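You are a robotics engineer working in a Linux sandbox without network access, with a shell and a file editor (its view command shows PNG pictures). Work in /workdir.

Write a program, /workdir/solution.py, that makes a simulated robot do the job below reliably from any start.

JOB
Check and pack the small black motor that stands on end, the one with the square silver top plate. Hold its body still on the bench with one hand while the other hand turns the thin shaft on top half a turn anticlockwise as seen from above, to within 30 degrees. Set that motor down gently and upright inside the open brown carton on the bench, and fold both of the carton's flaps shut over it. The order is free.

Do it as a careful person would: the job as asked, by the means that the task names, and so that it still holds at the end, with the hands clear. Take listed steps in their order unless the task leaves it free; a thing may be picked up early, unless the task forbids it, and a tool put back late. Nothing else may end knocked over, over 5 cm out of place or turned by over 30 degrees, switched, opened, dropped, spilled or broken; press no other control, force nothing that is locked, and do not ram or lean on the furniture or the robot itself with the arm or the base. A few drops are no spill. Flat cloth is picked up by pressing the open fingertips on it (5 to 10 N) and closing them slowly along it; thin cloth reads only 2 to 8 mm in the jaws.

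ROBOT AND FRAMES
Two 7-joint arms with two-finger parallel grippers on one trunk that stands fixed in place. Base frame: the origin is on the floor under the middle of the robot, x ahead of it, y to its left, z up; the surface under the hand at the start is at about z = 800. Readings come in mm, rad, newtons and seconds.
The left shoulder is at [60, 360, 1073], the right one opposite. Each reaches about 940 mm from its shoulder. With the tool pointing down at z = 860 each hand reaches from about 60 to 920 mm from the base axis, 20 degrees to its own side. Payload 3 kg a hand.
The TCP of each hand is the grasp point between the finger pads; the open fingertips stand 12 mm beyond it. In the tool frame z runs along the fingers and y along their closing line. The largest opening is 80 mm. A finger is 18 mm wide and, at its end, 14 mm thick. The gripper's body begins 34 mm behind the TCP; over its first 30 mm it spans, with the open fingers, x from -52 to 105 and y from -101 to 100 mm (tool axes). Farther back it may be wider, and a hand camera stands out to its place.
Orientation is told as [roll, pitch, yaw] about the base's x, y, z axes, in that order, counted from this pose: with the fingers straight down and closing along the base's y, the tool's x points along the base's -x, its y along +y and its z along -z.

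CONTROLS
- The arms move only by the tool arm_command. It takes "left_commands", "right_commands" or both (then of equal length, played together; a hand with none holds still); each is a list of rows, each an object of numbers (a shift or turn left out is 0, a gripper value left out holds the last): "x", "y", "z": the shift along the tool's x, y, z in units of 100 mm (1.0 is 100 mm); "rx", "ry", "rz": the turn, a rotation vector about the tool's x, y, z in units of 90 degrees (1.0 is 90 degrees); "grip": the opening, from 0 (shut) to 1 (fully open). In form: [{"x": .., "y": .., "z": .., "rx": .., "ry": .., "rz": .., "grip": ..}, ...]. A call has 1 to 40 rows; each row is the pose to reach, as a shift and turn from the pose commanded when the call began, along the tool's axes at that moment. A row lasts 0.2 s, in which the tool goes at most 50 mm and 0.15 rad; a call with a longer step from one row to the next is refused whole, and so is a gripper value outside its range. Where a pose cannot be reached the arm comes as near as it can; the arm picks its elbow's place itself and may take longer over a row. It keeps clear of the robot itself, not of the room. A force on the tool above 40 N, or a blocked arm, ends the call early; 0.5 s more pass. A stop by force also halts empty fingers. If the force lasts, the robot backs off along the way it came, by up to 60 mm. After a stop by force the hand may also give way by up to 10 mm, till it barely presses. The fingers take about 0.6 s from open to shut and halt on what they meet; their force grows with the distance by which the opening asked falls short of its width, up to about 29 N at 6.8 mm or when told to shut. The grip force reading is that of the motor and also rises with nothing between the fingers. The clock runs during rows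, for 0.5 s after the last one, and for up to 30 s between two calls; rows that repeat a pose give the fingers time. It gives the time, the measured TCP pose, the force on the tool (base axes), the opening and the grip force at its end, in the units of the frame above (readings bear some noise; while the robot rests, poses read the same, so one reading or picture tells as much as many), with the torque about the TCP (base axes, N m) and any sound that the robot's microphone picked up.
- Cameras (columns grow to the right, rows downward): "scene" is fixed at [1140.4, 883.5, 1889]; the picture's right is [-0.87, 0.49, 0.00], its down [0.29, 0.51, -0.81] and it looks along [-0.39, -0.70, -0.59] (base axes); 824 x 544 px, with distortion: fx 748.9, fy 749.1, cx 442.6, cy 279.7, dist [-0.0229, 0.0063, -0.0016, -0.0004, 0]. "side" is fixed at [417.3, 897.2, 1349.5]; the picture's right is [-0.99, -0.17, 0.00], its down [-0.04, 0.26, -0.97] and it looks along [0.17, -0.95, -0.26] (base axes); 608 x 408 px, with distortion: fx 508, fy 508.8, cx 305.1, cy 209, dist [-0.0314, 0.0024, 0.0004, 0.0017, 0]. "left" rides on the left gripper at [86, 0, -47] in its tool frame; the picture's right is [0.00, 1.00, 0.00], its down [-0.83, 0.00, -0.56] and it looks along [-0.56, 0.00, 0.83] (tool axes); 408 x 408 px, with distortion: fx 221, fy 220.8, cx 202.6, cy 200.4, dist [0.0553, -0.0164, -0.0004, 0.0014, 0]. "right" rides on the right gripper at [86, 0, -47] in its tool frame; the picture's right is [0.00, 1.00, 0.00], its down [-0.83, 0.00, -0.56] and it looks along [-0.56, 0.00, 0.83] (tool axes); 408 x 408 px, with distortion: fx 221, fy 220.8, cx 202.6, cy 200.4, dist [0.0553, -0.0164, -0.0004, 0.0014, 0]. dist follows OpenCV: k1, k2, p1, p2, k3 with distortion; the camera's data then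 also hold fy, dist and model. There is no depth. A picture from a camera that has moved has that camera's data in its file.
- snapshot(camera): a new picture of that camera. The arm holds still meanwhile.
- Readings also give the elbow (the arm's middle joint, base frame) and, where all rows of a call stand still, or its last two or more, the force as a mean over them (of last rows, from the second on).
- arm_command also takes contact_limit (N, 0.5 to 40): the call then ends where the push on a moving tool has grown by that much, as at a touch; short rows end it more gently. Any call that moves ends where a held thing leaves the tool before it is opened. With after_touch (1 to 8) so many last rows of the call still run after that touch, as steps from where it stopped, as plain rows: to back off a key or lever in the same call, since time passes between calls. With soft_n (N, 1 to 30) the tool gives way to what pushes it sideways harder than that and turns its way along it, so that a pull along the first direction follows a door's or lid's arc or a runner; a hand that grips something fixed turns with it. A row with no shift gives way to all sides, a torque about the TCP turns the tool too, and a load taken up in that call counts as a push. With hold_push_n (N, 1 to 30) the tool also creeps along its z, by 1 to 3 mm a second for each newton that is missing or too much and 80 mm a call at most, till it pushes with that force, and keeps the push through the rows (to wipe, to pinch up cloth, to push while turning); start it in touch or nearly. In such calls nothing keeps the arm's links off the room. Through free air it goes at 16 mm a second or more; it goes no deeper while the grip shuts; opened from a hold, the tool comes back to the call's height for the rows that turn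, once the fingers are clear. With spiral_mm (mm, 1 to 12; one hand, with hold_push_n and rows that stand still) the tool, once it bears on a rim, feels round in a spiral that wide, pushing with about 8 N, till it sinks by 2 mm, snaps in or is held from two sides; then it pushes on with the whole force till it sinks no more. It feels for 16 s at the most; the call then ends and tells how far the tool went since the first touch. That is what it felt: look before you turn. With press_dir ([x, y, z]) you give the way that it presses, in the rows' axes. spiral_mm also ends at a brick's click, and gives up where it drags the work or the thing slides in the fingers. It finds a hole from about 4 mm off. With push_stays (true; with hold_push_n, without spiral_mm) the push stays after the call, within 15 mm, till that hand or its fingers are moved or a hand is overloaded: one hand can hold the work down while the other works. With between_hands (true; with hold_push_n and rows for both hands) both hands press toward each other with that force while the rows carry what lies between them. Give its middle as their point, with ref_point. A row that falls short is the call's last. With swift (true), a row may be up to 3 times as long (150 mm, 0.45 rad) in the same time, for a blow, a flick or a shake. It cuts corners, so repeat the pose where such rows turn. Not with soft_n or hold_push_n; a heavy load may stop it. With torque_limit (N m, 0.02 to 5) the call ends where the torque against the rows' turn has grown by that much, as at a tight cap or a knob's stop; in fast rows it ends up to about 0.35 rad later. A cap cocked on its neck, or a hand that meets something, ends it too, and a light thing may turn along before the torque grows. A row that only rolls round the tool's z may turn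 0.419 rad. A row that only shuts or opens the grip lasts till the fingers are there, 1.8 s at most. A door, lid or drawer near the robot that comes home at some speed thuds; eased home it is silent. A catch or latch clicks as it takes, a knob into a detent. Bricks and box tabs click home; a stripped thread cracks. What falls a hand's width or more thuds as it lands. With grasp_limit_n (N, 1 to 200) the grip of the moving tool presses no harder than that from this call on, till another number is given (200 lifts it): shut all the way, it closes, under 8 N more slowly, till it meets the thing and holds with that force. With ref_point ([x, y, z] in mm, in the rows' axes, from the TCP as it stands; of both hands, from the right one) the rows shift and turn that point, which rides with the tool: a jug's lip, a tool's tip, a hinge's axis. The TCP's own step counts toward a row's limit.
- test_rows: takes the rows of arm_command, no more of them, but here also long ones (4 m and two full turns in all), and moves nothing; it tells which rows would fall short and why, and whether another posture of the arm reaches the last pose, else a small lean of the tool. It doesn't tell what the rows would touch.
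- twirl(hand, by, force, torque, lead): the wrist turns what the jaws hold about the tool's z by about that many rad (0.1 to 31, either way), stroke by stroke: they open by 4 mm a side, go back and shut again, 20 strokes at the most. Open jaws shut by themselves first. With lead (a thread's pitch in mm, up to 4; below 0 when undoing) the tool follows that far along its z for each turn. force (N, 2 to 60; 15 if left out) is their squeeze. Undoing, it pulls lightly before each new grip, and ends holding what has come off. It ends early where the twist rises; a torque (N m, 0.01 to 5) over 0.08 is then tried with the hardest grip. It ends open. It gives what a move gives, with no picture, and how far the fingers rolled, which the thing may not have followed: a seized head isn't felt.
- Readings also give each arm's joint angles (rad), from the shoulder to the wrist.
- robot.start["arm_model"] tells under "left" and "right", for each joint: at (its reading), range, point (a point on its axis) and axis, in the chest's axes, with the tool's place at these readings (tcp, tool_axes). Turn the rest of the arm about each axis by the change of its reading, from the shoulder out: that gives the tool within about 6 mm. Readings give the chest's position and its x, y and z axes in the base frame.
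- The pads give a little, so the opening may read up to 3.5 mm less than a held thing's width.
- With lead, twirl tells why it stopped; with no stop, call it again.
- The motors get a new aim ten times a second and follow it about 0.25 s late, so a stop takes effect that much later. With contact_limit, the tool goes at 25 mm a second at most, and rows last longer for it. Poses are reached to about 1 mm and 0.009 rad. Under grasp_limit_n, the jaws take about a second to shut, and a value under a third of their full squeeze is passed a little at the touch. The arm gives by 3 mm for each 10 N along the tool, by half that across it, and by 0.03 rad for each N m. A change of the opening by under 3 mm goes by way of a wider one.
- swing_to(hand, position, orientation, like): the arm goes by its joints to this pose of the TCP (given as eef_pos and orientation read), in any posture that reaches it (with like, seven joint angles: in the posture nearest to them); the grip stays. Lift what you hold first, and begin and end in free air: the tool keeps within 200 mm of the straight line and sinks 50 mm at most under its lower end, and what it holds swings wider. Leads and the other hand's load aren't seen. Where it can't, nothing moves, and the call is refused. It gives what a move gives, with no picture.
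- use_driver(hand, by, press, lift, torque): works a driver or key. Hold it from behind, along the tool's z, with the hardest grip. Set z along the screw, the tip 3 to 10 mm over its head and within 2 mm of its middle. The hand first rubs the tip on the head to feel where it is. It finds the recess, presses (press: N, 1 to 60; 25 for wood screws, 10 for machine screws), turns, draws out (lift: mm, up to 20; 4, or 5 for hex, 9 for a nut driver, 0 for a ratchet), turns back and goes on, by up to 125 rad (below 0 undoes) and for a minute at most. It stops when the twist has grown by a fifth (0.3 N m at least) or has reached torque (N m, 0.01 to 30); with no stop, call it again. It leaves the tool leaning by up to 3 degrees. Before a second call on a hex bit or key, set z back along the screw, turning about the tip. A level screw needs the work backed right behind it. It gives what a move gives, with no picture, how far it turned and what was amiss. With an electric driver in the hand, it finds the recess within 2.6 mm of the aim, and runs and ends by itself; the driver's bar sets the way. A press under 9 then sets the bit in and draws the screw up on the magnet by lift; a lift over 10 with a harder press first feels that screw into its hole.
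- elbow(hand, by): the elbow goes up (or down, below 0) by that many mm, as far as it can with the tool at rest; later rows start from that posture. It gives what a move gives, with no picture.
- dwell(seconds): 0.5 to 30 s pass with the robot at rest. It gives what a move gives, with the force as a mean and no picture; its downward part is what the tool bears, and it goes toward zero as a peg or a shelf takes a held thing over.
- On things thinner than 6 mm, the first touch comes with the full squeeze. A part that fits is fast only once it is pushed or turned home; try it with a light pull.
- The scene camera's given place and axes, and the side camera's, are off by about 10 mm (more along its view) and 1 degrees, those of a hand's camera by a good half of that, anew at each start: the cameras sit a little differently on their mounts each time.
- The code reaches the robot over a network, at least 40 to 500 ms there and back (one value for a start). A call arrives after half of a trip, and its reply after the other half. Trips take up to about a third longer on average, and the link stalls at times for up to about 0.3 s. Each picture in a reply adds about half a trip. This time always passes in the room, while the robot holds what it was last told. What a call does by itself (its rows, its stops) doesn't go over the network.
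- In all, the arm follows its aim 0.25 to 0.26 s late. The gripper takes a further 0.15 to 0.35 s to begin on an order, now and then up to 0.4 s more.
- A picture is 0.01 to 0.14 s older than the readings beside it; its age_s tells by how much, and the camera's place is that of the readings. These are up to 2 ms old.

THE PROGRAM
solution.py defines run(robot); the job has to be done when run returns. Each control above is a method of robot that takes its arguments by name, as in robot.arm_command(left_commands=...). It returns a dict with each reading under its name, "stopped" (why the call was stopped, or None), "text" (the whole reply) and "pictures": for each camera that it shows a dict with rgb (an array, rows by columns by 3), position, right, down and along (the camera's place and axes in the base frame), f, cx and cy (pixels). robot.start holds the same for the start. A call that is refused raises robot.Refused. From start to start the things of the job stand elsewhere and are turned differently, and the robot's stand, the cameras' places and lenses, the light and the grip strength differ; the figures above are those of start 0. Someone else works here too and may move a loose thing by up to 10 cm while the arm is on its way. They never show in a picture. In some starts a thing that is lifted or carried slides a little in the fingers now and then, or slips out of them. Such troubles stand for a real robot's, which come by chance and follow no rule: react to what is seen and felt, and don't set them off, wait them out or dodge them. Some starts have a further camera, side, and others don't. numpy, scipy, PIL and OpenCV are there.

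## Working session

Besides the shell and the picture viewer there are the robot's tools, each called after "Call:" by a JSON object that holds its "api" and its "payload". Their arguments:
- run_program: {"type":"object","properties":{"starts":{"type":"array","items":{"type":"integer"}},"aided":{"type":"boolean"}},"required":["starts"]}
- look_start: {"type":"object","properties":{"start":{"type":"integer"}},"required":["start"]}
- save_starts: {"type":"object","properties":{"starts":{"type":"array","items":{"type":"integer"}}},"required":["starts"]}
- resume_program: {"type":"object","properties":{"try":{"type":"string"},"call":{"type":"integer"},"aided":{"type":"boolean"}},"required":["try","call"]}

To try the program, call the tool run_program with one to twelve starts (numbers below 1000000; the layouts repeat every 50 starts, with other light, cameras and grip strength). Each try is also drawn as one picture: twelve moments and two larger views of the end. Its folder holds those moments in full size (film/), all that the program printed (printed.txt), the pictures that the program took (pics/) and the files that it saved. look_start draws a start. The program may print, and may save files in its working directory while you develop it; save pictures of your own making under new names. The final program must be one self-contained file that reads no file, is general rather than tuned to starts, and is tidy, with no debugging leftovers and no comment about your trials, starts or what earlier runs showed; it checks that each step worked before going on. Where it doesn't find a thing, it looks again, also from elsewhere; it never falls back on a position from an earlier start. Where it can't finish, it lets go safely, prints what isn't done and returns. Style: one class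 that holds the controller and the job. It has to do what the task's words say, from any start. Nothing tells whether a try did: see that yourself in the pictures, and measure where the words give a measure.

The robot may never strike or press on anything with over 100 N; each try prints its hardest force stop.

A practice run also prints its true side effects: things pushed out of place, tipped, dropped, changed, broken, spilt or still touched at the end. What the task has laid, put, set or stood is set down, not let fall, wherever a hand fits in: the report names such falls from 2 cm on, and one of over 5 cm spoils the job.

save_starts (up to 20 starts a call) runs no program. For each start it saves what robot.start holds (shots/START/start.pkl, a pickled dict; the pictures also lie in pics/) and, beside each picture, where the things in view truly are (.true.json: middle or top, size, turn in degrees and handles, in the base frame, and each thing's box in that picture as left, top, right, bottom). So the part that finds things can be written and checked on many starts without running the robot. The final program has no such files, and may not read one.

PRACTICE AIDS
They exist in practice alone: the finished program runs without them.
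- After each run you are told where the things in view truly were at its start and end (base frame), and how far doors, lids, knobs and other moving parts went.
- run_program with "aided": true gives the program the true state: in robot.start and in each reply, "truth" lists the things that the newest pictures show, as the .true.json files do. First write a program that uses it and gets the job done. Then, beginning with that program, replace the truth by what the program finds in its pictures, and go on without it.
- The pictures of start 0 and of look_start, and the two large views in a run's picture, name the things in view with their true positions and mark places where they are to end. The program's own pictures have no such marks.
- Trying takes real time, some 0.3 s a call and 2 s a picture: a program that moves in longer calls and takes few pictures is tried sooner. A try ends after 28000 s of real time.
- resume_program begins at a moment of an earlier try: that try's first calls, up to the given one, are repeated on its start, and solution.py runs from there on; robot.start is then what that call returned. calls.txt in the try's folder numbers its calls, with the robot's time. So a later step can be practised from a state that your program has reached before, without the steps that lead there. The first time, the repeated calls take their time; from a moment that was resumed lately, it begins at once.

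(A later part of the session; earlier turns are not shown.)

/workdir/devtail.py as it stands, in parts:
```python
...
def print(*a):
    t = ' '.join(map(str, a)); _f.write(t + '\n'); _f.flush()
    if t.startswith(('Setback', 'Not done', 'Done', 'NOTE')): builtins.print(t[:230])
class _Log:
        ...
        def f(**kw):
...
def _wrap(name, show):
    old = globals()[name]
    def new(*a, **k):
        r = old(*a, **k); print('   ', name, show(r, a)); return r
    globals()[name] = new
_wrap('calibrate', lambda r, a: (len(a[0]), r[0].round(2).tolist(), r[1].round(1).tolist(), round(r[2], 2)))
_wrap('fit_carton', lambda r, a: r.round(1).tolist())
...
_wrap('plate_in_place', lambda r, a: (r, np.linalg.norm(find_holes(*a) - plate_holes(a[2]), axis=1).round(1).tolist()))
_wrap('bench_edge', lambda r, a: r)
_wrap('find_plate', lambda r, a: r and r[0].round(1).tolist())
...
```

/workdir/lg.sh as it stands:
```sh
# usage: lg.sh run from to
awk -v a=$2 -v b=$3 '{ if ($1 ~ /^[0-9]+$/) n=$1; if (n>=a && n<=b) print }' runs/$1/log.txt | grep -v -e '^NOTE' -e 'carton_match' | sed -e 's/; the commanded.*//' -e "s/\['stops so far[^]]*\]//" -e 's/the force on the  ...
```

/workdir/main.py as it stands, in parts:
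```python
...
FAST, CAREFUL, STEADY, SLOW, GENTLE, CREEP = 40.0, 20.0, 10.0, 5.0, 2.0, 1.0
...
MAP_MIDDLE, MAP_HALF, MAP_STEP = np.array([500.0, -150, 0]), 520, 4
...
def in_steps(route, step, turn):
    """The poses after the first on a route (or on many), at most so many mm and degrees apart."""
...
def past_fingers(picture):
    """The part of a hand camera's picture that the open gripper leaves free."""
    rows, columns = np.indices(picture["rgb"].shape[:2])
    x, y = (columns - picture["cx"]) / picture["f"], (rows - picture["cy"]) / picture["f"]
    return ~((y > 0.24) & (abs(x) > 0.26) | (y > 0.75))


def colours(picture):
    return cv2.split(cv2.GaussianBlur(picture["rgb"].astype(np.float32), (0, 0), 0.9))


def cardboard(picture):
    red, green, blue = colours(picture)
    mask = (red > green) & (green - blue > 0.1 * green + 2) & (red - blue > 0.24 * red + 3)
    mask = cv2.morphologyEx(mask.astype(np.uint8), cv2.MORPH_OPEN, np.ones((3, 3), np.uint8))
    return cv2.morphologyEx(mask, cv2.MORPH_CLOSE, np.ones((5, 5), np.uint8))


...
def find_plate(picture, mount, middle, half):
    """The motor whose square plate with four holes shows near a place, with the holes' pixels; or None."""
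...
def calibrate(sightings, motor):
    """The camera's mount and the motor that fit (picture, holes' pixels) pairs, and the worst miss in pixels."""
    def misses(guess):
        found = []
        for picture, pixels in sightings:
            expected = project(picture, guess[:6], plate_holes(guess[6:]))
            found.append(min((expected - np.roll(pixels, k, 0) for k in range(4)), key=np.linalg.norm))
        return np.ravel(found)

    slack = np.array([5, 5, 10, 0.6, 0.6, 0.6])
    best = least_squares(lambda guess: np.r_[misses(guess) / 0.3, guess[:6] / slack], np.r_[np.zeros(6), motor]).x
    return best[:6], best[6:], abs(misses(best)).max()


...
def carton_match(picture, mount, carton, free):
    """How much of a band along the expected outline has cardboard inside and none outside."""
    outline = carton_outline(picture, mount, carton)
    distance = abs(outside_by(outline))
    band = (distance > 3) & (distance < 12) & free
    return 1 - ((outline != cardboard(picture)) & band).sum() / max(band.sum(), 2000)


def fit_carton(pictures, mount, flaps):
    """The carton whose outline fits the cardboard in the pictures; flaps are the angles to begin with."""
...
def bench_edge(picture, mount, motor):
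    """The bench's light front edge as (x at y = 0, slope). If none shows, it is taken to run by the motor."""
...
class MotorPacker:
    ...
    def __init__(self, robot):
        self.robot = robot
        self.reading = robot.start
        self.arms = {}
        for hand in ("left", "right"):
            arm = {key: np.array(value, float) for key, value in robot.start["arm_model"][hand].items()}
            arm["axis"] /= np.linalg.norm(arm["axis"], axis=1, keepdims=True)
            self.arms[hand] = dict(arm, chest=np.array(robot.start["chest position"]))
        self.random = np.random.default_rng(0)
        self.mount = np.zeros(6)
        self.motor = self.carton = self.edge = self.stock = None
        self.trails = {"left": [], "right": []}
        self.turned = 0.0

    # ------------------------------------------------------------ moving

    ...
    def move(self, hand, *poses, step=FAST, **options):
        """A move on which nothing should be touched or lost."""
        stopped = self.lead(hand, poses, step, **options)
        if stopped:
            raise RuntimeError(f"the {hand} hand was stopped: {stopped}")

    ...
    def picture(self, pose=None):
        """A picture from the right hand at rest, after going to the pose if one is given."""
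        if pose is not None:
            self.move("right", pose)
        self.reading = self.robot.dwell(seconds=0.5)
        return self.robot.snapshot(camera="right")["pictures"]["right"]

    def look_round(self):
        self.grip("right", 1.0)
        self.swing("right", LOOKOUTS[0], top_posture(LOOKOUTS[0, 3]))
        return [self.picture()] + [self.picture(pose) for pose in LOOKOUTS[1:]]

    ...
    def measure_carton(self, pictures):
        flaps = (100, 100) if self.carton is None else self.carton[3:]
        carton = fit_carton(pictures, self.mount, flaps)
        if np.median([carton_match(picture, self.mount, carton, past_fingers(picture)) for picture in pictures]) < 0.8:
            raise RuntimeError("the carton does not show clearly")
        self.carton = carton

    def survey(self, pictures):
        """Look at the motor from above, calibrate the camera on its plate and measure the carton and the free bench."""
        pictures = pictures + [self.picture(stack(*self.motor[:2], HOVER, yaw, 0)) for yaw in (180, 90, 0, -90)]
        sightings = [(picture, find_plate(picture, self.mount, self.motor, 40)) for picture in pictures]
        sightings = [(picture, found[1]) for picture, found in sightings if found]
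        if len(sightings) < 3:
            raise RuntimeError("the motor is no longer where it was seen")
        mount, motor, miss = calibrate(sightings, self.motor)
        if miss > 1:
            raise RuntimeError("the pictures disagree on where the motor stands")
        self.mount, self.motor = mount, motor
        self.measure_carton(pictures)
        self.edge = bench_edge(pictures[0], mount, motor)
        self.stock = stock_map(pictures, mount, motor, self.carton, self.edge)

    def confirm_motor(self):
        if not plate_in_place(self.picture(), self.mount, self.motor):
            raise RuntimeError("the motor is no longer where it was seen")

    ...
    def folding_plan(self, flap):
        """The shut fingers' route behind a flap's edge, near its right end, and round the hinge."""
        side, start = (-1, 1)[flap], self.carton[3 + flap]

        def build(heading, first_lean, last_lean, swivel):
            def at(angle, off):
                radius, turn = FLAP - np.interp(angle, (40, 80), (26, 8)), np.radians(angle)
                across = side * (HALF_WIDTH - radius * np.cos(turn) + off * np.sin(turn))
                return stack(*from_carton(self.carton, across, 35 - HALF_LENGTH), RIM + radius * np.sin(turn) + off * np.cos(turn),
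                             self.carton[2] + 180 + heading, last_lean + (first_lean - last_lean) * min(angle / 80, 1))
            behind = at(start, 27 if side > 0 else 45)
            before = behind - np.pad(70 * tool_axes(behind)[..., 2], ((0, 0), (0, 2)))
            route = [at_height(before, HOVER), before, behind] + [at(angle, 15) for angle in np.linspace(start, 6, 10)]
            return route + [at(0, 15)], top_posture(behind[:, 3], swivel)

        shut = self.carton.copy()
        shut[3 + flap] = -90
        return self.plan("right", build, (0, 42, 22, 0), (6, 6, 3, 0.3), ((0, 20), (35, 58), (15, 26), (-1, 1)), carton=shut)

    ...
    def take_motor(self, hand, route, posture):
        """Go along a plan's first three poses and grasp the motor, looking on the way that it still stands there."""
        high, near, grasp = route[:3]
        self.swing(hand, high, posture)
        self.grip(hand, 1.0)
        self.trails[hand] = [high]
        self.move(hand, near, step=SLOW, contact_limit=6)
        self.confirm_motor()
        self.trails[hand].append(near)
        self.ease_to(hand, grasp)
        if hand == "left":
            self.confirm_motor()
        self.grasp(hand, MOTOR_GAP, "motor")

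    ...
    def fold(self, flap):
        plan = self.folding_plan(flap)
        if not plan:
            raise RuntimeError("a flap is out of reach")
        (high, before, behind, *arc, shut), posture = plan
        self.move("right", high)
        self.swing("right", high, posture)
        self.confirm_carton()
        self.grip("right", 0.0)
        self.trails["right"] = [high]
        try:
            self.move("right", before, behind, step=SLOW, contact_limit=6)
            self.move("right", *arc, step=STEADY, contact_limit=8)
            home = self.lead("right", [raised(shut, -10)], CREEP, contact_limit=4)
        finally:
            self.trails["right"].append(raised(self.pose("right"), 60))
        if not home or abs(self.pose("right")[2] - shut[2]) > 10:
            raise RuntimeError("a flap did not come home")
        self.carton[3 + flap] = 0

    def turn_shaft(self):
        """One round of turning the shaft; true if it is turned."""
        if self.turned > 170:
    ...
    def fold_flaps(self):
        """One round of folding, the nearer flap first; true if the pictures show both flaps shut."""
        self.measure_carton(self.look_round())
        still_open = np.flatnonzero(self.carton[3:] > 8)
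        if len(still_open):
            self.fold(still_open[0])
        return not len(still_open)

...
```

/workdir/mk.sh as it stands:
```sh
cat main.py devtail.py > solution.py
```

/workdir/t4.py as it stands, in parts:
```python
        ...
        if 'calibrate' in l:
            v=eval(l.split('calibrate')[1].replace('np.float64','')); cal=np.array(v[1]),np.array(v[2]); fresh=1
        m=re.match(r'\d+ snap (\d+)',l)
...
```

View /workdir/v/a.png

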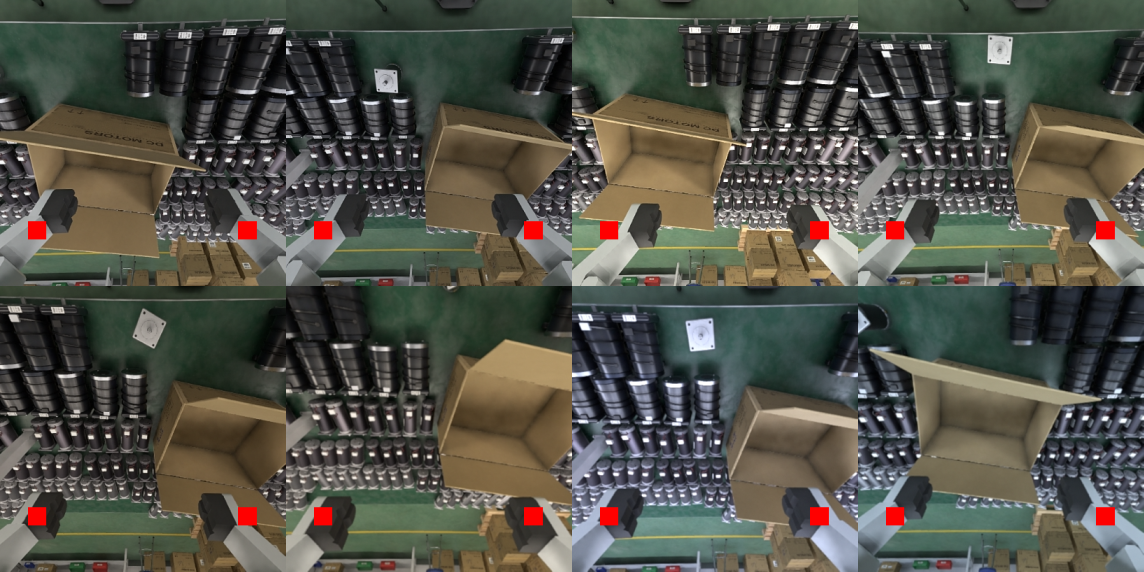

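```bash
cd /workdir && python3 - <<'EOF'
s=open('main.py').read()
s=s.replace('''def colours(picture):''','''def colour_cast(picture):
    """The camera's gains in red, green and blue, from a picture whose bottom shows only grey things."""
    bottom = cv2.blur(picture["rgb"].astype(np.float32), (7, 7))[int(picture["cy"] + 0.6 * picture["f"]):] + 0.1
    return np.median(bottom / bottom[..., 1:2], axis=(0, 1))


def colours(picture):''')
s=s.replace("(red - blue > 0.24 * red + 3)","(red - blue > 0.2 * red + 3)")
s=s.replace('''        return self.robot.snapshot(camera="right")["pictures"]["right"]
''','''        picture = self.robot.snapshot(camera="right")["pictures"]["right"]
        if self.cast is None:
            # The first lookout has the robot's own grey trunk in view.
            self.cast = colour_cast(picture)
        return dict(picture, rgb=picture["rgb"] / self.cast)
''').replace("self.motor = self.carton = self.edge = self.stock = None","self.cast = self.motor = self.carton = self.edge = self.stock = None")
s=s.replace('''    """The camera's mount and the motor that fit (picture, holes' pixels) pairs, and the worst miss in pixels."""''','''    """The camera's mount and the motor that fit (picture, holes' pixels) pairs, and each pair's miss in pixels."""''')
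s=s.replace("return best[:6], best[6:], abs(misses(best)).max()","return best[:6], best[6:], abs(misses(best)).reshape(len(sightings), -1).max(1)")
s=s.replace('''        if len(sightings) < 3:
            raise RuntimeError("the motor is no longer where it was seen")
        mount, motor, miss = calibrate(sightings, self.motor)
        if miss > 1:
            raise RuntimeError("the pictures disagree on where the motor stands")
''','''        while len(sightings) >= 3:
            mount, motor, misses = calibrate(sightings, self.motor)
            if misses.max() < 0.6:
                break
            del sightings[misses.argmax()]
        else:
            raise RuntimeError("the pictures do not agree on where the motor stands")
''')
s=s.replace('''        self.move(hand, near, step=SLOW, contact_limit=6)
        self.confirm_motor()
        self.trails[hand].append(near)''','''        # The left hand comes down beside the motor, so it is watched for longer.
        for pose in in_steps([high, near], 45, 7)[-4 if hand == "left" else -1:]:
            self.move(hand, pose, step=SLOW, contact_limit=6)
            self.confirm_motor()
        self.trails[hand].append(near)''')
s=s.replace("side, start = (-1, 1)[flap], self.carton[3 + flap]","side, start = (-1, 1)[flap], max(self.carton[3 + flap], 30)")
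s=s.replace('''        self.carton[3 + flap] = 0

''','''        self.carton[3 + flap] = 0
        self.felt_home[flap] = True

''').replace('''        self.turned = 0.0
''','''        self.turned = 0.0
        self.felt_home = np.zeros(2, bool)
''').replace('''true if the pictures show both flaps shut."""
        self.measure_carton(self.look_round())
        still_open = np.flatnonzero(self.carton[3:] > 8)''','''true if both were felt to come home and show shut."""
        self.measure_carton(self.look_round())
        still_open = np.flatnonzero(~self.felt_home | (self.carton[3:] > 15))''')
open('main.py','w').write(s)
s=open('devtail.py').read()
s=s.replace("round(r[2], 2)))","r[2].round(2).tolist()))").replace("_wrap('bench_edge'","_wrap('colour_cast', lambda r, a: r.round(2).tolist())\n_wrap('bench_edge'")
open('devtail.py','w').write(s)
EOF
cat > t8.py <<'EOF'
import pickle,sys,numpy as np,re,glob
from main import *
for r in sys.argv[1:]:
    P=pickle.load(open(f'runs/{r}/pics.pkl','rb')); cast=colour_cast(P[0][1]); pics=[dict(p[1],rgb=p[1]['rgb']/cast) for p in P]
    c=P[1][2]['open carton']; c=np.array(c.get('top') or c['centre'])
    m=next(f for f in (find_plate(p,np.zeros(6),MAP_MIDDLE,400) for p in pics[:3]) if f)[0]
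    S=[(p,find_plate(p,np.zeros(6),m,40)) for p in pics[:7]]; S=[(p,f[1]) for p,f in S if f]
    mount,m,miss=calibrate(S,m)
    a=fit_carton(pics[:7],mount,(100,100)); b=fit_carton(pics[-3:],mount,(0,0))
    print(r,cast.round(2),(a-[*c[:2],-12,120,80]).round(1),(b-[*c[:2],-12,0,0]).round(1),[round(carton_match(p,mount,b,past_fingers(p)),2) for p in pics[-3:]], bench_edge(pics[0],mount,m)[0]-c[0])
EOF
python3 t8.py 016_start{4,19,33,38,16,15} 013_start3 | sed 's/np.float64//g'
python3 - <<'EOF'
import pickle,glob,numpy as np
from main import *
out=[]
for s in range(40):
    p=pickle.load(open(f'shots/{s}/start.pkl','rb'))['pictures']['right']; rgb=cv2.blur(p['rgb'].astype(np.float32),(5,5))+.1
    m=(cardboard(p)>0)&past_fingers(p); c=np.median(rgb[m],0)
    out.append((round(float(c[2]/c[0]),2),round(float(c[1]/c[0]),2),int(c[0]),s))
print(sorted(out)[:4],sorted(out)[-6:],sorted(out,key=lambda o:o[2])[::39],sorted(out,key=lambda o:o[1])[-3:])
EOF
```

```text
016_start4 [0.98 1.   0.99] [0.5 1.5 0.2 1.3 1.3] [  1.2  -0.2   0.3 -13.8 -13.8] [(1.0), (1.0), (1.0)] -418.2156966223693
016_start19 [1.01 1.   1.  ] [ 2.4 -0.7 -0.2  1.6  0.5] [ 1.5 -0.6  0.1 -0.1 -1.3] [(1.0), (1.0), (1.0)] -418.0
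016_start33 [0.94 1.   1.03] [ 0.8  1.9 -0.1  1.1  0.8] [ -0.    0.7  -0.  -11.2  -9.8] [(1.0), (1.0), (1.0)] -418.0
016_start38 [1.   1.   0.97] [ 2.1  0.2 -0.4  1.4 -0.6] [  2.   -0.8  -0.1 -19.8 -18.2] [(1.0), (0.99), (1.0)] -417.30496219031147
016_start16 [1.04 1.   0.97] [1.5 1.9 0.1 1.5 1. ] [  1.5   0.8   0.   -5.8 -20.4] [(1.0), (1.0), (1.0)] -414.30412963407554
016_start15 [1.03 1.   1.  ] [1.3 0.7 0.1 2.2 0.9] [ 1.5  1.1  0.4  1.8 -0. ] [(1.0), (1.0), (1.0)] -418.37356958099303
013_start3 [0.99 1.   1.03] [ 1.6  2.  -0.2  2.4  1.2] [ 0.2  1.4 -0.  -0.5 -1.2] [(1.0), (1.0), (1.0)] -418.0
[(0.52, 0.78, 163, 24), (0.53, 0.81, 87, 27), (0.53, 0.82, 85, 7), (0.54, 0.81, 122, 39)] [(0.66, 0.87, 87, 36), (0.66, 0.88, 112, 12), (0.66, 0.89, 98, 6), (0.68, 0.88, 119, 22), (0.71, 0.91, 78, 2), (0.72, 0.88, 103, 13)] [(0.71, 0.91, 78, 2), (0.52, 0.78, 163, 24)] [(0.66, 0.89, 98, 6), (0.64, 0.89, 85, 33), (0.71, 0.91, 78, 2)]
```

```bash
cd /workdir && sh mk.sh
```

```text
(no output)
```

Call:
{"api": "run_program", "payload": {"starts": [2,13,24,17,23,30], "aided": true}}

```text
start 2: the program ran to its end; ended at 395 s after 184 calls; force stops 0; side effects: none; picture: runs/017_start2/film.png
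truly, at the start (base frame, mm): black motor middle [383.0, -304.0, 862.0], turned 166.0 degrees; black motor shaft middle [383.0, -304.0, 940.0], turned to 0.0 degrees (shut 0.0, open 360.0); open carton top [770.0, 30.0, 804.0], turned 78.0 degrees; open carton back flap middle [587.0, 69.0, 1066.0], turned to 120.1 degrees (shut 0.0, open 190.0); open carton front flap middle [905.0, 1.0, 1075.0], turned to 80.0 degrees (shut 0.0, open 190.0)
truly, at the end (base frame, mm): black motor middle [746.0, -17.0, 866.0], turned 107.0 degrees; black motor shaft middle [746.0, -17.0, 944.0], turned to 180.4 degrees (shut 0.0, open 360.0); open carton top [770.0, 30.0, 804.0], turned 78.0 degrees; open carton back flap middle [696.0, 46.0, 1002.0], turned to -0.0 degrees (shut 0.0, open 190.0); open carton front flap middle [844.0, 14.0, 1002.0], turned to -0.0 degrees (shut 0.0, open 190.0)
truly, parts that move: black motor shaft turns from 0 (shut) to 360 (open) degrees: 0 at the start, 0 to 180.5 on the way, 180.4 at the end; open carton back flap turns from 0 (shut) to 190 (open) degrees: 120.1 at the start, -0 to 120.2 on the way, -0 at the end; open carton front flap turns from 0 (shut) to 190 (open) degrees: 80 at the start, -0 to 80 on the way, -0 at the end
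Done: the shaft is turned, the motor stands in the carton and the flaps are shut.

start 13: the program ran to its end; ended at 467 s after 221 calls; force stops 0; side effects: none; picture: runs/017_start13/film.png
truly, at the start (base frame, mm): black motor middle [414.0, -346.0, 862.0], turned 5.0 degrees; black motor shaft middle [414.0, -346.0, 940.0], turned to 0.0 degrees (shut 0.0, open 360.0); open carton top [770.0, -20.0, 804.0], turned 78.0 degrees; open carton back flap middle [587.0, 19.0, 1066.0], turned to 120.1 degrees (shut 0.0, open 190.0); open carton front flap middle [905.0, -49.0, 1075.0], turned to 80.0 degrees (shut 0.0, open 190.0)
truly, at the end (base frame, mm): black motor middle [753.0, -44.0, 866.0], turned 25.0 degrees; black motor shaft middle [753.0, -44.0, 944.0], turned to 187.2 degrees (shut 0.0, open 360.0); open carton back flap middle [696.0, -4.0, 1002.0], turned to -0.0 degrees (shut 0.0, open 190.0); open carton front flap middle [844.0, -36.0, 1002.0], turned to -0.0 degrees (shut 0.0, open 190.0)
truly, parts that move: black motor shaft turns from 0 (shut) to 360 (open) degrees: 0 at the start, 0 to 187.2 on the way, 187.2 at the end; open carton back flap turns from 0 (shut) to 190 (open) degrees: 120.1 at the start, -0 to 120.2 on the way, -0 at the end; open carton front flap turns from 0 (shut) to 190 (open) degrees: 80 at the start, -0 to 80 on the way, -0 at the end
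Setback: the motor is no longer where it was seen.
Done: the shaft is turned, the motor stands in the carton and the flaps are shut.

start 24: the program ran to its end; ended at 496 s after 240 calls; force stops 0; side effects: none; picture: runs/017_start24/film.png
truly, at the start (base frame, mm): black motor middle [376.0, -144.0, 862.0], turned -1.0 degrees; black motor shaft middle [376.0, -144.0, 940.0], turned to 0.0 degrees (shut 0.0, open 360.0); open carton top [720.0, 80.0, 804.0], turned 78.0 degrees; open carton back flap middle [537.0, 119.0, 1066.0], turned to 120.1 degrees (shut 0.0, open 190.0); open carton front flap middle [855.0, 51.0, 1075.0], turned to 80.0 degrees (shut 0.0, open 190.0)
truly, at the end (base frame, mm): black motor middle [695.0, 51.0, 866.0], turned 13.0 degrees; black motor shaft middle [695.0, 51.0, 944.0], turned to 181.5 degrees (shut 0.0, open 360.0); open carton top [720.0, 80.0, 804.0], turned 78.0 degrees; open carton back flap middle [646.0, 96.0, 1002.0], turned to -0.0 degrees (shut 0.0, open 190.0); open carton front flap middle [794.0, 64.0, 1002.0], turned to -0.0 degrees (shut 0.0, open 190.0); brake motor middle [391.0, -420.0, 849.0], turned -180.0 degrees
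truly, parts that move: black motor shaft turns from 0 (shut) to 360 (open) degrees: 0 at the start, 0 to 181.5 on the way, 181.5 at the end; open carton back flap turns from 0 (shut) to 190 (open) degrees: 120.1 at the start, -0 to 120.2 on the way, -0 at the end; open carton front flap turns from 0 (shut) to 190 (open) degrees: 80 at the start, -0 to 80 on the way, -0 at the end
Done: the shaft is turned, the motor stands in the carton and the flaps are shut.

start 17: the program ran to its end; ended at 602 s after 274 calls; force stops 0; side effects: none; picture: runs/017_start17/film.png
truly, at the start (base frame, mm): black motor middle [466.0, -171.0, 862.0], turned 115.0 degrees; black motor shaft middle [466.0, -171.0, 940.0], turned to 0.0 degrees (shut 0.0, open 360.0); open carton top [770.0, 30.0, 804.0], turned 78.0 degrees; open carton back flap middle [587.0, 69.0, 1066.0], turned to 120.1 degrees (shut 0.0, open 190.0); open carton front flap middle [905.0, 1.0, 1075.0], turned to 80.0 degrees (shut 0.0, open 190.0)
truly, at the end (base frame, mm): black motor middle [734.0, -17.0, 866.0], turned 118.0 degrees; black motor shaft middle [734.0, -17.0, 944.0], turned to 189.5 degrees (shut 0.0, open 360.0); open carton top [770.0, 30.0, 804.0], turned 78.0 degrees; open carton back flap middle [696.0, 46.0, 1002.0], turned to -0.0 degrees (shut 0.0, open 190.0); open carton front flap middle [844.0, 14.0, 1002.0], turned to -0.0 degrees (shut 0.0, open 190.0)
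truly, parts that move: black motor shaft turns from 0 (shut) to 360 (open) degrees: 0 at the start, 0 to 189.5 on the way, 189.5 at the end; open carton back flap turns from 0 (shut) to 190 (open) degrees: 120.1 at the start, -0 to 120.3 on the way, -0 at the end; open carton front flap turns from 0 (shut) to 190 (open) degrees: 80 at the start, -0 to 80 on the way, -0 at the end
Setback: the motor is no longer where it was seen.
Done: the shaft is turned, the motor stands in the carton and the flaps are shut.

start 23: the program ran to its end; ended at 519 s after 246 calls; force stops 0; side effects: none; picture: runs/017_start23/film.png
truly, at the start (base frame, mm): black motor middle [488.0, -154.0, 862.0], turned -100.0 degrees; black motor shaft middle [488.0, -154.0, 940.0], turned to 0.0 degrees (shut 0.0, open 360.0); open carton top [820.0, 80.0, 804.0], turned 78.0 degrees; open carton back flap middle [637.0, 119.0, 1066.0], turned to 120.1 degrees (shut 0.0, open 190.0); open carton front flap middle [955.0, 51.0, 1075.0], turned to 80.0 degrees (shut 0.0, open 190.0)
truly, at the end (base frame, mm): black motor middle [777.0, 13.0, 866.0], turned -79.0 degrees; black motor shaft middle [777.0, 13.0, 944.0], turned to 180.0 degrees (shut 0.0, open 360.0); open carton top [820.0, 80.0, 804.0], turned 78.0 degrees; open carton back flap middle [746.0, 96.0, 1002.0], turned to -0.0 degrees (shut 0.0, open 190.0); open carton front flap middle [894.0, 64.0, 1002.0], turned to -0.0 degrees (shut 0.0, open 190.0)
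truly, parts that move: black motor shaft turns from 0 (shut) to 360 (open) degrees: 0 at the start, -0.2 to 180 on the way, 180 at the end; open carton back flap turns from 0 (shut) to 190 (open) degrees: 120.1 at the start, -0 to 120.2 on the way, -0 at the end; open carton front flap turns from 0 (shut) to 190 (open) degrees: 80 at the start, -0 to 80 on the way, -0 at the end
Done: the shaft is turned, the motor stands in the carton and the flaps are shut.

start 30: the program ran to its end; ended at 423 s after 190 calls; force stops 0; side effects: none; picture: runs/017_start30/film.png
truly, at the start (base frame, mm): black motor middle [391.0, -317.0, 862.0], turned 93.0 degrees; black motor shaft middle [391.0, -317.0, 940.0], turned to 0.0 degrees (shut 0.0, open 360.0); open carton top [770.0, 80.0, 804.0], turned 78.0 degrees; open carton back flap middle [587.0, 119.0, 1066.0], turned to 120.1 degrees (shut 0.0, open 190.0); open carton front flap middle [905.0, 51.0, 1075.0], turned to 80.0 degrees (shut 0.0, open 190.0)
truly, at the end (base frame, mm): black motor middle [751.0, 14.0, 866.0], turned 117.0 degrees; black motor shaft middle [751.0, 14.0, 944.0], turned to 181.9 degrees (shut 0.0, open 360.0); open carton back flap middle [696.0, 96.0, 1002.0], turned to -0.0 degrees (shut 0.0, open 190.0); open carton front flap middle [844.0, 64.0, 1002.0], turned to -0.0 degrees (shut 0.0, open 190.0); brake motor middle [441.0, -420.0, 849.0], turned -180.0 degrees
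truly, parts that move: black motor shaft turns from 0 (shut) to 360 (open) degrees: 0 at the start, 0 to 181.9 on the way, 181.9 at the end; open carton back flap turns from 0 (shut) to 190 (open) degrees: 120.1 at the start, -0 to 120.3 on the way, -0 at the end; open carton front flap turns from 0 (shut) to 190 (open) degrees: 80 at the start, -0 to 80 on the way, -0 at the end
Done: the shaft is turned, the motor stands in the carton and the flaps are shut.
```

```bash
cd /workdir && for r in 013_start4 013_start19; do echo == $r; grep -n -i -B6 -A3 -E 'left the|leaves|slipped|no longer holds|has left' runs/$r/log.txt | grep -v -e carton_match -e NOTE | sed -e 's/; the commanded.*//' -e 's/, / /g' -e 's/q \[[^]]*\]//' | cut -c1-260 | head -30; done; for r in runs/01[67]_*; do echo $r $(grep snap $r/log.txt | sed 's/,//g' | awk '$6+0>1000{printf "%s ",$6}') $(grep -c 'changed by as much' $r/log.txt); done
```

```text
== 013_start4
164-103 arm_c r 256.1 [447.3 -291.8 923.0] [-0.004 -0.367 0.663] F [0.3 0.4 0.2] T [0.02 -0.04 0.01] gap 79.5  4 
165-104 arm_c r 258.4 [447.0 -291.5 923.0] [-0.007 -0.366 0.665] F [0.1 -0.8 0.3] T [0.02 -0.01 0.05] gap 66.0   
166-105 arm_c r 261.1 [447.3 -291.9 937.9] [0.004 -0.37 0.66] F [-1.5 0.3 -11.9] T [-0.01 0.0 0.01] gap 66.0   
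167-106 dwell [0.07 0.02 0.12] [-0.1 -0.28 -11.65] [0.01 -0.02 -0.01] 
168-107 dwell [-0.04 -0.28 0.24] [-0.12 -0.41 -11.61] [-0.01 0.04 -0.03] 
169-108 snap 24 [447.0 -291.0 877.0] 128.0 [820.0 80.0 804.0] 78.0
170:109 arm_c r 267.6 [446.5 -291.3 1097.2] [-0.002 -0.374 0.662] F [-1.0 -0.3 0.2] T [-0.04 -0.03 -0.04] gap 0.0   ['stopped in row 10 (right hand): the held thing left the tool
172:Setback: the right hand was stopped: stopped in row 10 (right hand): the held thing left the tool
173-110 arm_c r 269.4 [447.2 -291.5 1096.5] [-0.002 -0.374 0.662] F [0.1 -0.1 -0.2] T [-0.03 -0.01 0.01] gap 28.2   
174-111 arm_c r 271.6 [447.6 -290.9 1011.7] [0.004 -0.368 0.659] F [-0.4 0.1 0.0] T [-0.03 0.01 0.0] gap 28.2   
175-112 arm_c r 274.0 [446.9 -292.0 1221.5] [0.0 -0.372 0.66] F [1.1 0.0 -0.2] T [-0.03 0.03 0.04] gap 28.2   
== 013_start19
runs/016_start15 1092.0] 1093.0] 6
runs/016_start16 1093.0] 1092.0] 3
runs/016_start19 1089.0] 1087.0] 6
runs/016_start33 1092.0] 1094.0] 3
runs/016_start38 1095.0] 1092.0] 4
runs/016_start4 1091.0] 1092.0] 3
runs/017_start13 1094.0] 1094.0] 3
runs/017_start17 1092.0] 1091.0] 4
runs/017_start2 1081.0] 1081.0] 3
runs/017_start23 1090.0] 1093.0] 4
runs/017_start24 1095.0] 1093.0] 4
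runs/017_start30 1093.0] 1093.0] 3
```

Call:
{"api": "run_program", "payload": {"starts": [54,69,66,75,79,89], "aided": true}}

```text
start 54: the program ran to its end; ended at 458 s after 209 calls; force stops 0; side effects: none; picture: runs/018_start54/film.png
truly, at the start (base frame, mm): black motor middle [487.0, -221.0, 862.0], turned 134.0 degrees; black motor shaft middle [487.0, -221.0, 940.0], turned to 0.0 degrees (shut 0.0, open 360.0); open carton top [820.0, 80.0, 804.0], turned 78.0 degrees; open carton back flap middle [637.0, 119.0, 1066.0], turned to 120.1 degrees (shut 0.0, open 190.0); open carton front flap middle [955.0, 51.0, 1075.0], turned to 80.0 degrees (shut 0.0, open 190.0)
truly, at the end (base frame, mm): black motor middle [782.0, 18.0, 866.0], turned 95.0 degrees; black motor shaft middle [782.0, 18.0, 944.0], turned to 190.5 degrees (shut 0.0, open 360.0); open carton back flap middle [746.0, 96.0, 1002.0], turned to -0.0 degrees (shut 0.0, open 190.0); open carton front flap middle [894.0, 64.0, 1002.0], turned to -0.0 degrees (shut 0.0, open 190.0)
truly, parts that move: black motor shaft turns from 0 (shut) to 360 (open) degrees: 0 at the start, 0 to 190.5 on the way, 190.5 at the end; open carton back flap turns from 0 (shut) to 190 (open) degrees: 120.1 at the start, -0 to 120.3 on the way, -0 at the end; open carton front flap turns from 0 (shut) to 190 (open) degrees: 80 at the start, -0 to 80 on the way, -0 at the end
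Setback: no standing motor is in sight.
Done: the shaft is turned, the motor stands in the carton and the flaps are shut.

start 69: the program ran to its end; ended at 698 s after 337 calls; force stops 0; side effects: none; picture: runs/018_start69/film.png
truly, at the start (base frame, mm): black motor middle [505.0, -159.0, 862.0], turned -114.0 degrees; black motor shaft middle [505.0, -159.0, 940.0], turned to 0.0 degrees (shut 0.0, open 360.0); open carton top [770.0, 30.0, 804.0], turned 78.0 degrees; open carton back flap middle [587.0, 69.0, 1066.0], turned to 120.1 degrees (shut 0.0, open 190.0); open carton front flap middle [905.0, 1.0, 1075.0], turned to 80.0 degrees (shut 0.0, open 190.0); brake motor middle [441.0, 154.0, 849.0], turned 180.0 degrees; brake motor middle [440.0, 258.0, 849.0], turned 178.0 degrees
truly, at the end (base frame, mm): black motor middle [736.0, -20.0, 866.0], turned -72.0 degrees; black motor shaft middle [736.0, -20.0, 944.0], turned to 168.6 degrees (shut 0.0, open 360.0); open carton back flap middle [696.0, 46.0, 1002.0], turned to -0.0 degrees (shut 0.0, open 190.0); open carton front flap middle [844.0, 14.0, 1002.0], turned to -0.0 degrees (shut 0.0, open 190.0)
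truly, parts that move: black motor shaft turns from 0 (shut) to 360 (open) degrees: 0 at the start, -0.2 to 168.6 on the way, 168.6 at the end; open carton back flap turns from 0 (shut) to 190 (open) degrees: 120.1 at the start, -0 to 120.2 on the way, -0 at the end; open carton front flap turns from 0 (shut) to 190 (open) degrees: 80 at the start, -0 to 80 on the way, -0 at the end
Setback: the motor is no longer where it was seen.
Done: the shaft is turned, the motor stands in the carton and the flaps are shut.

start 66: the program ran to its end; ended at 461 s after 185 calls; force stops 0; side effects: none; picture: runs/018_start66/film.png
truly, at the start (base frame, mm): black motor middle [439.0, -370.0, 862.0], turned 90.0 degrees; black motor shaft middle [439.0, -370.0, 940.0], turned to 0.0 degrees (shut 0.0, open 360.0); open carton top [770.0, 30.0, 804.0], turned 78.0 degrees; open carton back flap middle [587.0, 69.0, 1066.0], turned to 120.1 degrees (shut 0.0, open 190.0); open carton front flap middle [905.0, 1.0, 1075.0], turned to 80.0 degrees (shut 0.0, open 190.0)
truly, at the end (base frame, mm): black motor middle [744.0, -25.0, 866.0], turned 124.0 degrees; black motor shaft middle [744.0, -25.0, 944.0], turned to 181.2 degrees (shut 0.0, open 360.0); open carton back flap middle [696.0, 46.0, 1002.0], turned to -0.0 degrees (shut 0.0, open 190.0); open carton front flap middle [844.0, 14.0, 1002.0], turned to -0.0 degrees (shut 0.0, open 190.0)
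truly, parts that move: black motor shaft turns from 0 (shut) to 360 (open) degrees: 0 at the start, 0 to 181.2 on the way, 181.2 at the end; open carton back flap turns from 0 (shut) to 190 (open) degrees: 120.1 at the start, -0 to 120.3 on the way, -0 at the end; open carton front flap turns from 0 (shut) to 190 (open) degrees: 80 at the start, -0 to 80 on the way, -0 at the end
Done: the shaft is turned, the motor stands in the carton and the flaps are shut.

start 75: the program ran to its end; ended at 785 s after 365 calls; force stops 0; side effects: none; picture: runs/018_start75/film.png
truly, at the start (base frame, mm): black motor middle [472.0, -151.0, 862.0], turned 16.0 degrees; black motor shaft middle [472.0, -151.0, 940.0], turned to 0.0 degrees (shut 0.0, open 360.0); open carton top [770.0, 30.0, 804.0], turned 78.0 degrees; open carton back flap middle [587.0, 69.0, 1066.0], turned to 120.1 degrees (shut 0.0, open 190.0); open carton front flap middle [905.0, 1.0, 1075.0], turned to 80.0 degrees (shut 0.0, open 190.0); brake motor middle [441.0, 154.0, 849.0], turned 180.0 degrees
truly, at the end (base frame, mm): black motor middle [735.0, -9.0, 866.0], turned 37.0 degrees; black motor shaft middle [735.0, -9.0, 944.0], turned to 169.1 degrees (shut 0.0, open 360.0); open carton back flap middle [696.0, 46.0, 1002.0], turned to -0.0 degrees (shut 0.0, open 190.0); open carton front flap middle [844.0, 14.0, 1002.0], turned to -0.0 degrees (shut 0.0, open 190.0)
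truly, parts that move: black motor shaft turns from 0 (shut) to 360 (open) degrees: 0 at the start, -0.1 to 169.1 on the way, 169.1 at the end; open carton back flap turns from 0 (shut) to 190 (open) degrees: 120.1 at the start, -0 to 120.3 on the way, -0 at the end; open carton front flap turns from 0 (shut) to 190 (open) degrees: 80 at the start, -0 to 80 on the way, -0 at the end
Setback: something is in the motor's way.
Setback: the motor is not between the fingers.
NOTE 241 ['stopped in row 7 (right hand): the held thing left the tool; the commanded pose is now the measured one']
Setback: the right hand was stopped: stopped in row 7 (right hand): the held thing left the tool; the commanded pose is now the measured one.
Done: the shaft is turned, the motor stands in the carton and the flaps are shut.

start 79: the program ran to its end; ended at 416 s after 182 calls; force stops 0; side effects: none; picture: runs/018_start79/film.png
truly, at the start (base frame, mm): black motor middle [359.0, -282.0, 862.0], turned 84.0 degrees; black motor shaft middle [359.0, -282.0, 940.0], turned to 0.0 degrees (shut 0.0, open 360.0); open carton top [720.0, 80.0, 804.0], turned 78.0 degrees; open carton back flap middle [537.0, 119.0, 1066.0], turned to 120.1 degrees (shut 0.0, open 190.0); open carton front flap middle [855.0, 51.0, 1075.0], turned to 80.0 degrees (shut 0.0, open 190.0); brake motor middle [391.0, 204.0, 849.0], turned 180.0 degrees
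truly, at the end (base frame, mm): black motor middle [704.0, 56.0, 866.0], turned 22.0 degrees; open carton top [720.0, 80.0, 804.0], turned 78.0 degrees; open carton back flap middle [646.0, 96.0, 1002.0], turned to -0.0 degrees (shut 0.0, open 190.0); open carton front flap middle [794.0, 64.0, 1002.0], turned to -0.0 degrees (shut 0.0, open 190.0); brake motor middle [391.0, -420.0, 849.0], turned -180.0 degrees
truly, parts that move: black motor shaft turns from 0 (shut) to 360 (open) degrees: 0 at the start, -6 to 173 on the way, 173 at the end; open carton back flap turns from 0 (shut) to 190 (open) degrees: 120.1 at the start, -0 to 120.3 on the way, -0 at the end; open carton front flap turns from 0 (shut) to 190 (open) degrees: 80 at the start, -0 to 80 on the way, -0 at the end
Done: the shaft is turned, the motor stands in the carton and the flaps are shut.

start 89: the program ran to its end; ended at 417 s after 186 calls; force stops 0; side effects: none; picture: runs/018_start89/film.png
truly, at the start (base frame, mm): black motor middle [335.0, -179.0, 862.0], turned -162.0 degrees; black motor shaft middle [335.0, -179.0, 940.0], turned to 0.0 degrees (shut 0.0, open 360.0); open carton top [720.0, 30.0, 804.0], turned 78.0 degrees; open carton back flap middle [537.0, 69.0, 1066.0], turned to 120.1 degrees (shut 0.0, open 190.0); open carton front flap middle [855.0, 1.0, 1075.0], turned to 80.0 degrees (shut 0.0, open 190.0)
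truly, at the end (base frame, mm): black motor middle [692.0, -20.0, 866.0], turned -164.0 degrees; black motor shaft middle [692.0, -20.0, 944.0], turned to 170.6 degrees (shut 0.0, open 360.0); open carton top [720.0, 30.0, 804.0], turned 78.0 degrees; open carton back flap middle [646.0, 46.0, 1002.0], turned to -0.0 degrees (shut 0.0, open 190.0); open carton front flap middle [794.0, 14.0, 1002.0], turned to -0.0 degrees (shut 0.0, open 190.0)
truly, parts that move: black motor shaft turns from 0 (shut) to 360 (open) degrees: 0 at the start, -8.5 to 170.6 on the way, 170.6 at the end; open carton back flap turns from 0 (shut) to 190 (open) degrees: 120.1 at the start, -0 to 120.3 on the way, -0 at the end; open carton front flap turns from 0 (shut) to 190 (open) degrees: 80 at the start, -0 to 80 on the way, -0 at the end
Done: the shaft is turned, the motor stands in the carton and the flaps are shut.
```

```bash
cd /workdir; sed -i "s/-e 's\/arm_c \/\/'/-e 's\/arm_c \/\/' -e 's\/q \\\\[[^]]*\\\\]\/\/'/" lg.sh; cat lg.sh; grep -n -B32 -A14 '^Setback' runs/018_start54/log.txt | grep -E 'snap|find_plate|Setback|calib' | cut -c1-120; echo; grep -n -B8 -A7 "motor's way" runs/018_start75/log.txt | sed -e 's/; the commanded.*//' -e 's/, / /g' -e 's/q \[[^]]*\]//' | cut -c1-200; sh lg.sh 018_start75 232 250 200
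```

```text
# usage: lg.sh run from to
awk -v a=$2 -v b=$3 '{ if ($1 ~ /^[0-9]+$/) n=$1; if (n>=a && n<=b) print }' runs/$1/log.txt | grep -v -e '^NOTE' -e 'carton_match' | sed -e 's/; the commanded.*//' -e "s/\['stops so far[^]]*\]//" -e 's/the force on the tool changed by as much as was asked/TOUCH/' -e 's/, / /g' -e 's/arm_c //' -e 's/q \[[^]]*\]//' | cut -c1-${4:-230}
175-124 snap 22 [782.0, 18.0, 866.0] 95.0 [820.0, 80.0, 804.0] 78.0
178-127 snap 23 [782.0, 18.0, 866.0] 95.0 [820.0, 80.0, 804.0] 78.0
182-131 snap 24 [782.0, 18.0, 866.0] 95.0 [820.0, 80.0, 804.0] 78.0
183-    find_plate None
184-    find_plate None
185-    find_plate None
188-134 snap 25 [782.0, 18.0, 866.0] 95.0 [820.0, 80.0, 804.0] 78.0
189-    find_plate None
192-137 snap 26 [782.0, 18.0, 866.0] 95.0 [820.0, 80.0, 804.0] 78.0
193-    find_plate None
196-140 snap 27 [782.0, 18.0, 866.0] 95.0 [820.0, 80.0, 804.0] 78.0
197-    find_plate None
200-143 snap 28 [782.0, 18.0, 866.0] 95.0 [820.0, 80.0, 804.0] 78.0
201-    find_plate None
202:Setback: no standing motor is in sight.
206-147 snap 29 [782.0, 18.0, 866.0] 95.0 [820.0, 80.0, 804.0] 78.0
209-150 snap 30 [782.0, 18.0, 866.0] 95.0 [820.0, 80.0, 804.0] 78.0
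213-154 snap 31 [782.0, 18.0, 866.0] 95.0 [820.0, 80.0, 804.0] 78.0
214-    find_plate [784.9, 18.5, 5.2]

70-46 dwell [-0.07 -0.33 0.02] [0.01 0.12 0.2] [0.03 0.0 -0.01] 
71-47 snap 11 [472.0 -151.0 862.0] 16.0 [770.0 30.0 900.0] 78.0
72-    plate_in_place (np.True_ [0.3 0.3 0.4 0.3])
73-48 arm_c l 95.5 [466.7 -149.5 856.7] [-0.006 1.402 2.831] F [0.3 -0.8 0.0] T [0.12 -0.15 0.13] gap 62.4   
74-49 arm_c l 97.6 [467.9 -148.1 869.0] [-0.007 1.4 2.829] F [-0.9 -0.8 -11.7] T [0.01 0.03 -0.03] gap 62.4   
75-50 dwell [-0.03 0.2 -11.28] [-0.28 -0.3 0.27] [0.0 0.0 0.02] 
76-51 arm_c l 102.6 [436.0 -208.0 870.9] [0.024 1.403 2.864] F [0.3 1.4 -0.2] T [-0.04 0.0 -0.04] gap 69.2  6 ["stopped in row 16 (left hand): the force on the tool changed by as much as was asked
77-52 arm_c l 103.8 [435.9 -208.1 870.0] [-0.021 1.4 2.819] F [0.6 0.8 1.4] T [-0.13 0.08 -0.19] gap 62.4  6 ["stopped in row 2 (left hand): the force on the tool changed by as much as was asked
78:Setback: something is in the motor's way.
79-53 dwell [-0.21 0.56 3.05] [0.06 0.04 -0.06] [-0.02 0.02 0.02] 
80-54 arm_c l 106.8 [435.8 -208.1 870.0] [-0.019 1.402 2.821] F [0.8 -0.4 -0.1] T [-0.02 0.01 0.02] gap 79.9   
81-55 arm_c l 108.5 [366.2 -185.5 869.0] [-0.005 1.393 2.831] F [-0.1 0.2 0.4] T [0.0 0.0 0.0] gap 79.9   
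82-56 arm_c l 113.0 [322.2 -171.8 1222.9] [-0.005 1.391 2.831] F [0.5 -1.1 -0.1] T [-0.01 0.01 0.03] gap 79.9   
83-57 swing l 116.5 [560.1 349.8 1350.3] [-0.021 1.398 -2.55] F [-0.5 -0.9 0.2] T [0.03 -0.01 -0.01] gap 79.9   
84-58 arm_c r 117.6 [512.2 -301.1 1221.5] [-0.002 0.006 1.571] F [0.1 -0.2 0.4] T [0.0 0.04 0.0] gap 80.2   
85-59 swing r 120.4 [400.2 -249.3 1330.0] [0.0 0.594 -3.136] F [0.4 0.0 -1.3] T [-0.04 0.03 0.02] gap 80.2   
232 r 485.6 [442.2 -319.5 1114.7] [-0.007 -0.271 1.922] F [0.6 -0.4 0.5] T [-0.01 -0.02 -0.02] gap 79.8  6 
233 r 490.7 [441.0 -320.0 1011.7] [-0.003 -0.262 1.93] F [1.0 1.0 0.0] T [0.0 0.01 -0.02] gap 79.8  6 
234 dwell [-0.17 -0.15 0.05] [0.14 -0.16 -0.05] [-0.01 -0.02 -0.03] 
235 snap 51 [441.0 -320.0 862.0] 20.0 [770.0 30.0 804.0] 78.0
    plate_in_place (np.True_ [1.0 1.2 1.2 0.9])
236 r 496.7 [440.5 -319.5 922.2] [0.007 -0.265 1.92] F [-1.5 0.5 -0.1] T [0.0 -0.02 0.01] gap 79.8  4 
237 r 497.8 [442.2 -319.7 921.8] [-0.006 -0.271 1.923] F [-0.3 -0.6 0.5] T [0.0 0.02 0.0] gap 79.8  4 
238 r 499.8 [441.7 -319.9 921.8] [-0.006 -0.272 1.923] F [-2.9 -0.6 1.4] T [0.05 -0.01 0.03] gap 65.7   
239 r 501.9 [443.2 -319.9 933.8] [0.003 -0.276 1.921] F [0.8 0.1 -11.3] T [-0.03 0.02 0.02] gap 65.7   
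240 dwell [0.19 0.08 0.01] [0.17 0.04 -11.85] [0.0 0.0 -0.02] 
241 r 505.1 [441.6 -319.7 1038.8] [0.0 -0.272 1.925] F [-0.9 -0.5 -0.2] T [0.01 -0.06 0.03] gap 0.0   ['stopped in row 7 (right hand): the held thing left the tool
Setback: the right hand was stopped: stopped in row 7 (right hand): the held thing left the tool
242 r 506.2 [441.5 -319.5 1039.0] [0.002 -0.263 1.924] F [-0.2 -0.1 0.6] T [-0.02 0.03 -0.01] gap 0.0   
243 r 509.1 [440.8 -321.2 1222.8] [-0.003 -0.269 1.923] F [0.3 0.1 -0.3] T [0.0 0.02 -0.02] gap 0.0   
244 r 510.8 [440.7 -321.2 1222.7] [-0.003 -0.269 1.923] F [-0.3 0.4 1.0] T [-0.05 -0.01 0.0] gap 80.0   
245 swing r 512.7 [399.5 -249.8 1330.4] [0.0 0.595 3.142] F [-0.9 -0.2 -0.3] T [0.0 -0.03 0.0] gap 80.0   
246 dwell [0.03 0.06 0.11] [-0.2 0.0 0.08] [-0.02 0.0 -0.01] 
247 snap 52 [437.0 -321.0 862.0] 21.0 [770.0 30.0 804.0] 78.0
248 r 517.1 [689.2 -38.6 1367.6] [0.007 0.592 -3.132] F [0.8 0.5 -0.3] T [-0.01 0.05 -0.01] gap 80.0   
249 dwell [0.07 0.26 0.0] [0.18 0.12 -0.03] [-0.02 -0.01 -0.01] 
250 snap 53 [437.0 -321.0 862.0] 21.0 [770.0 30.0 804.0] 78.0
```

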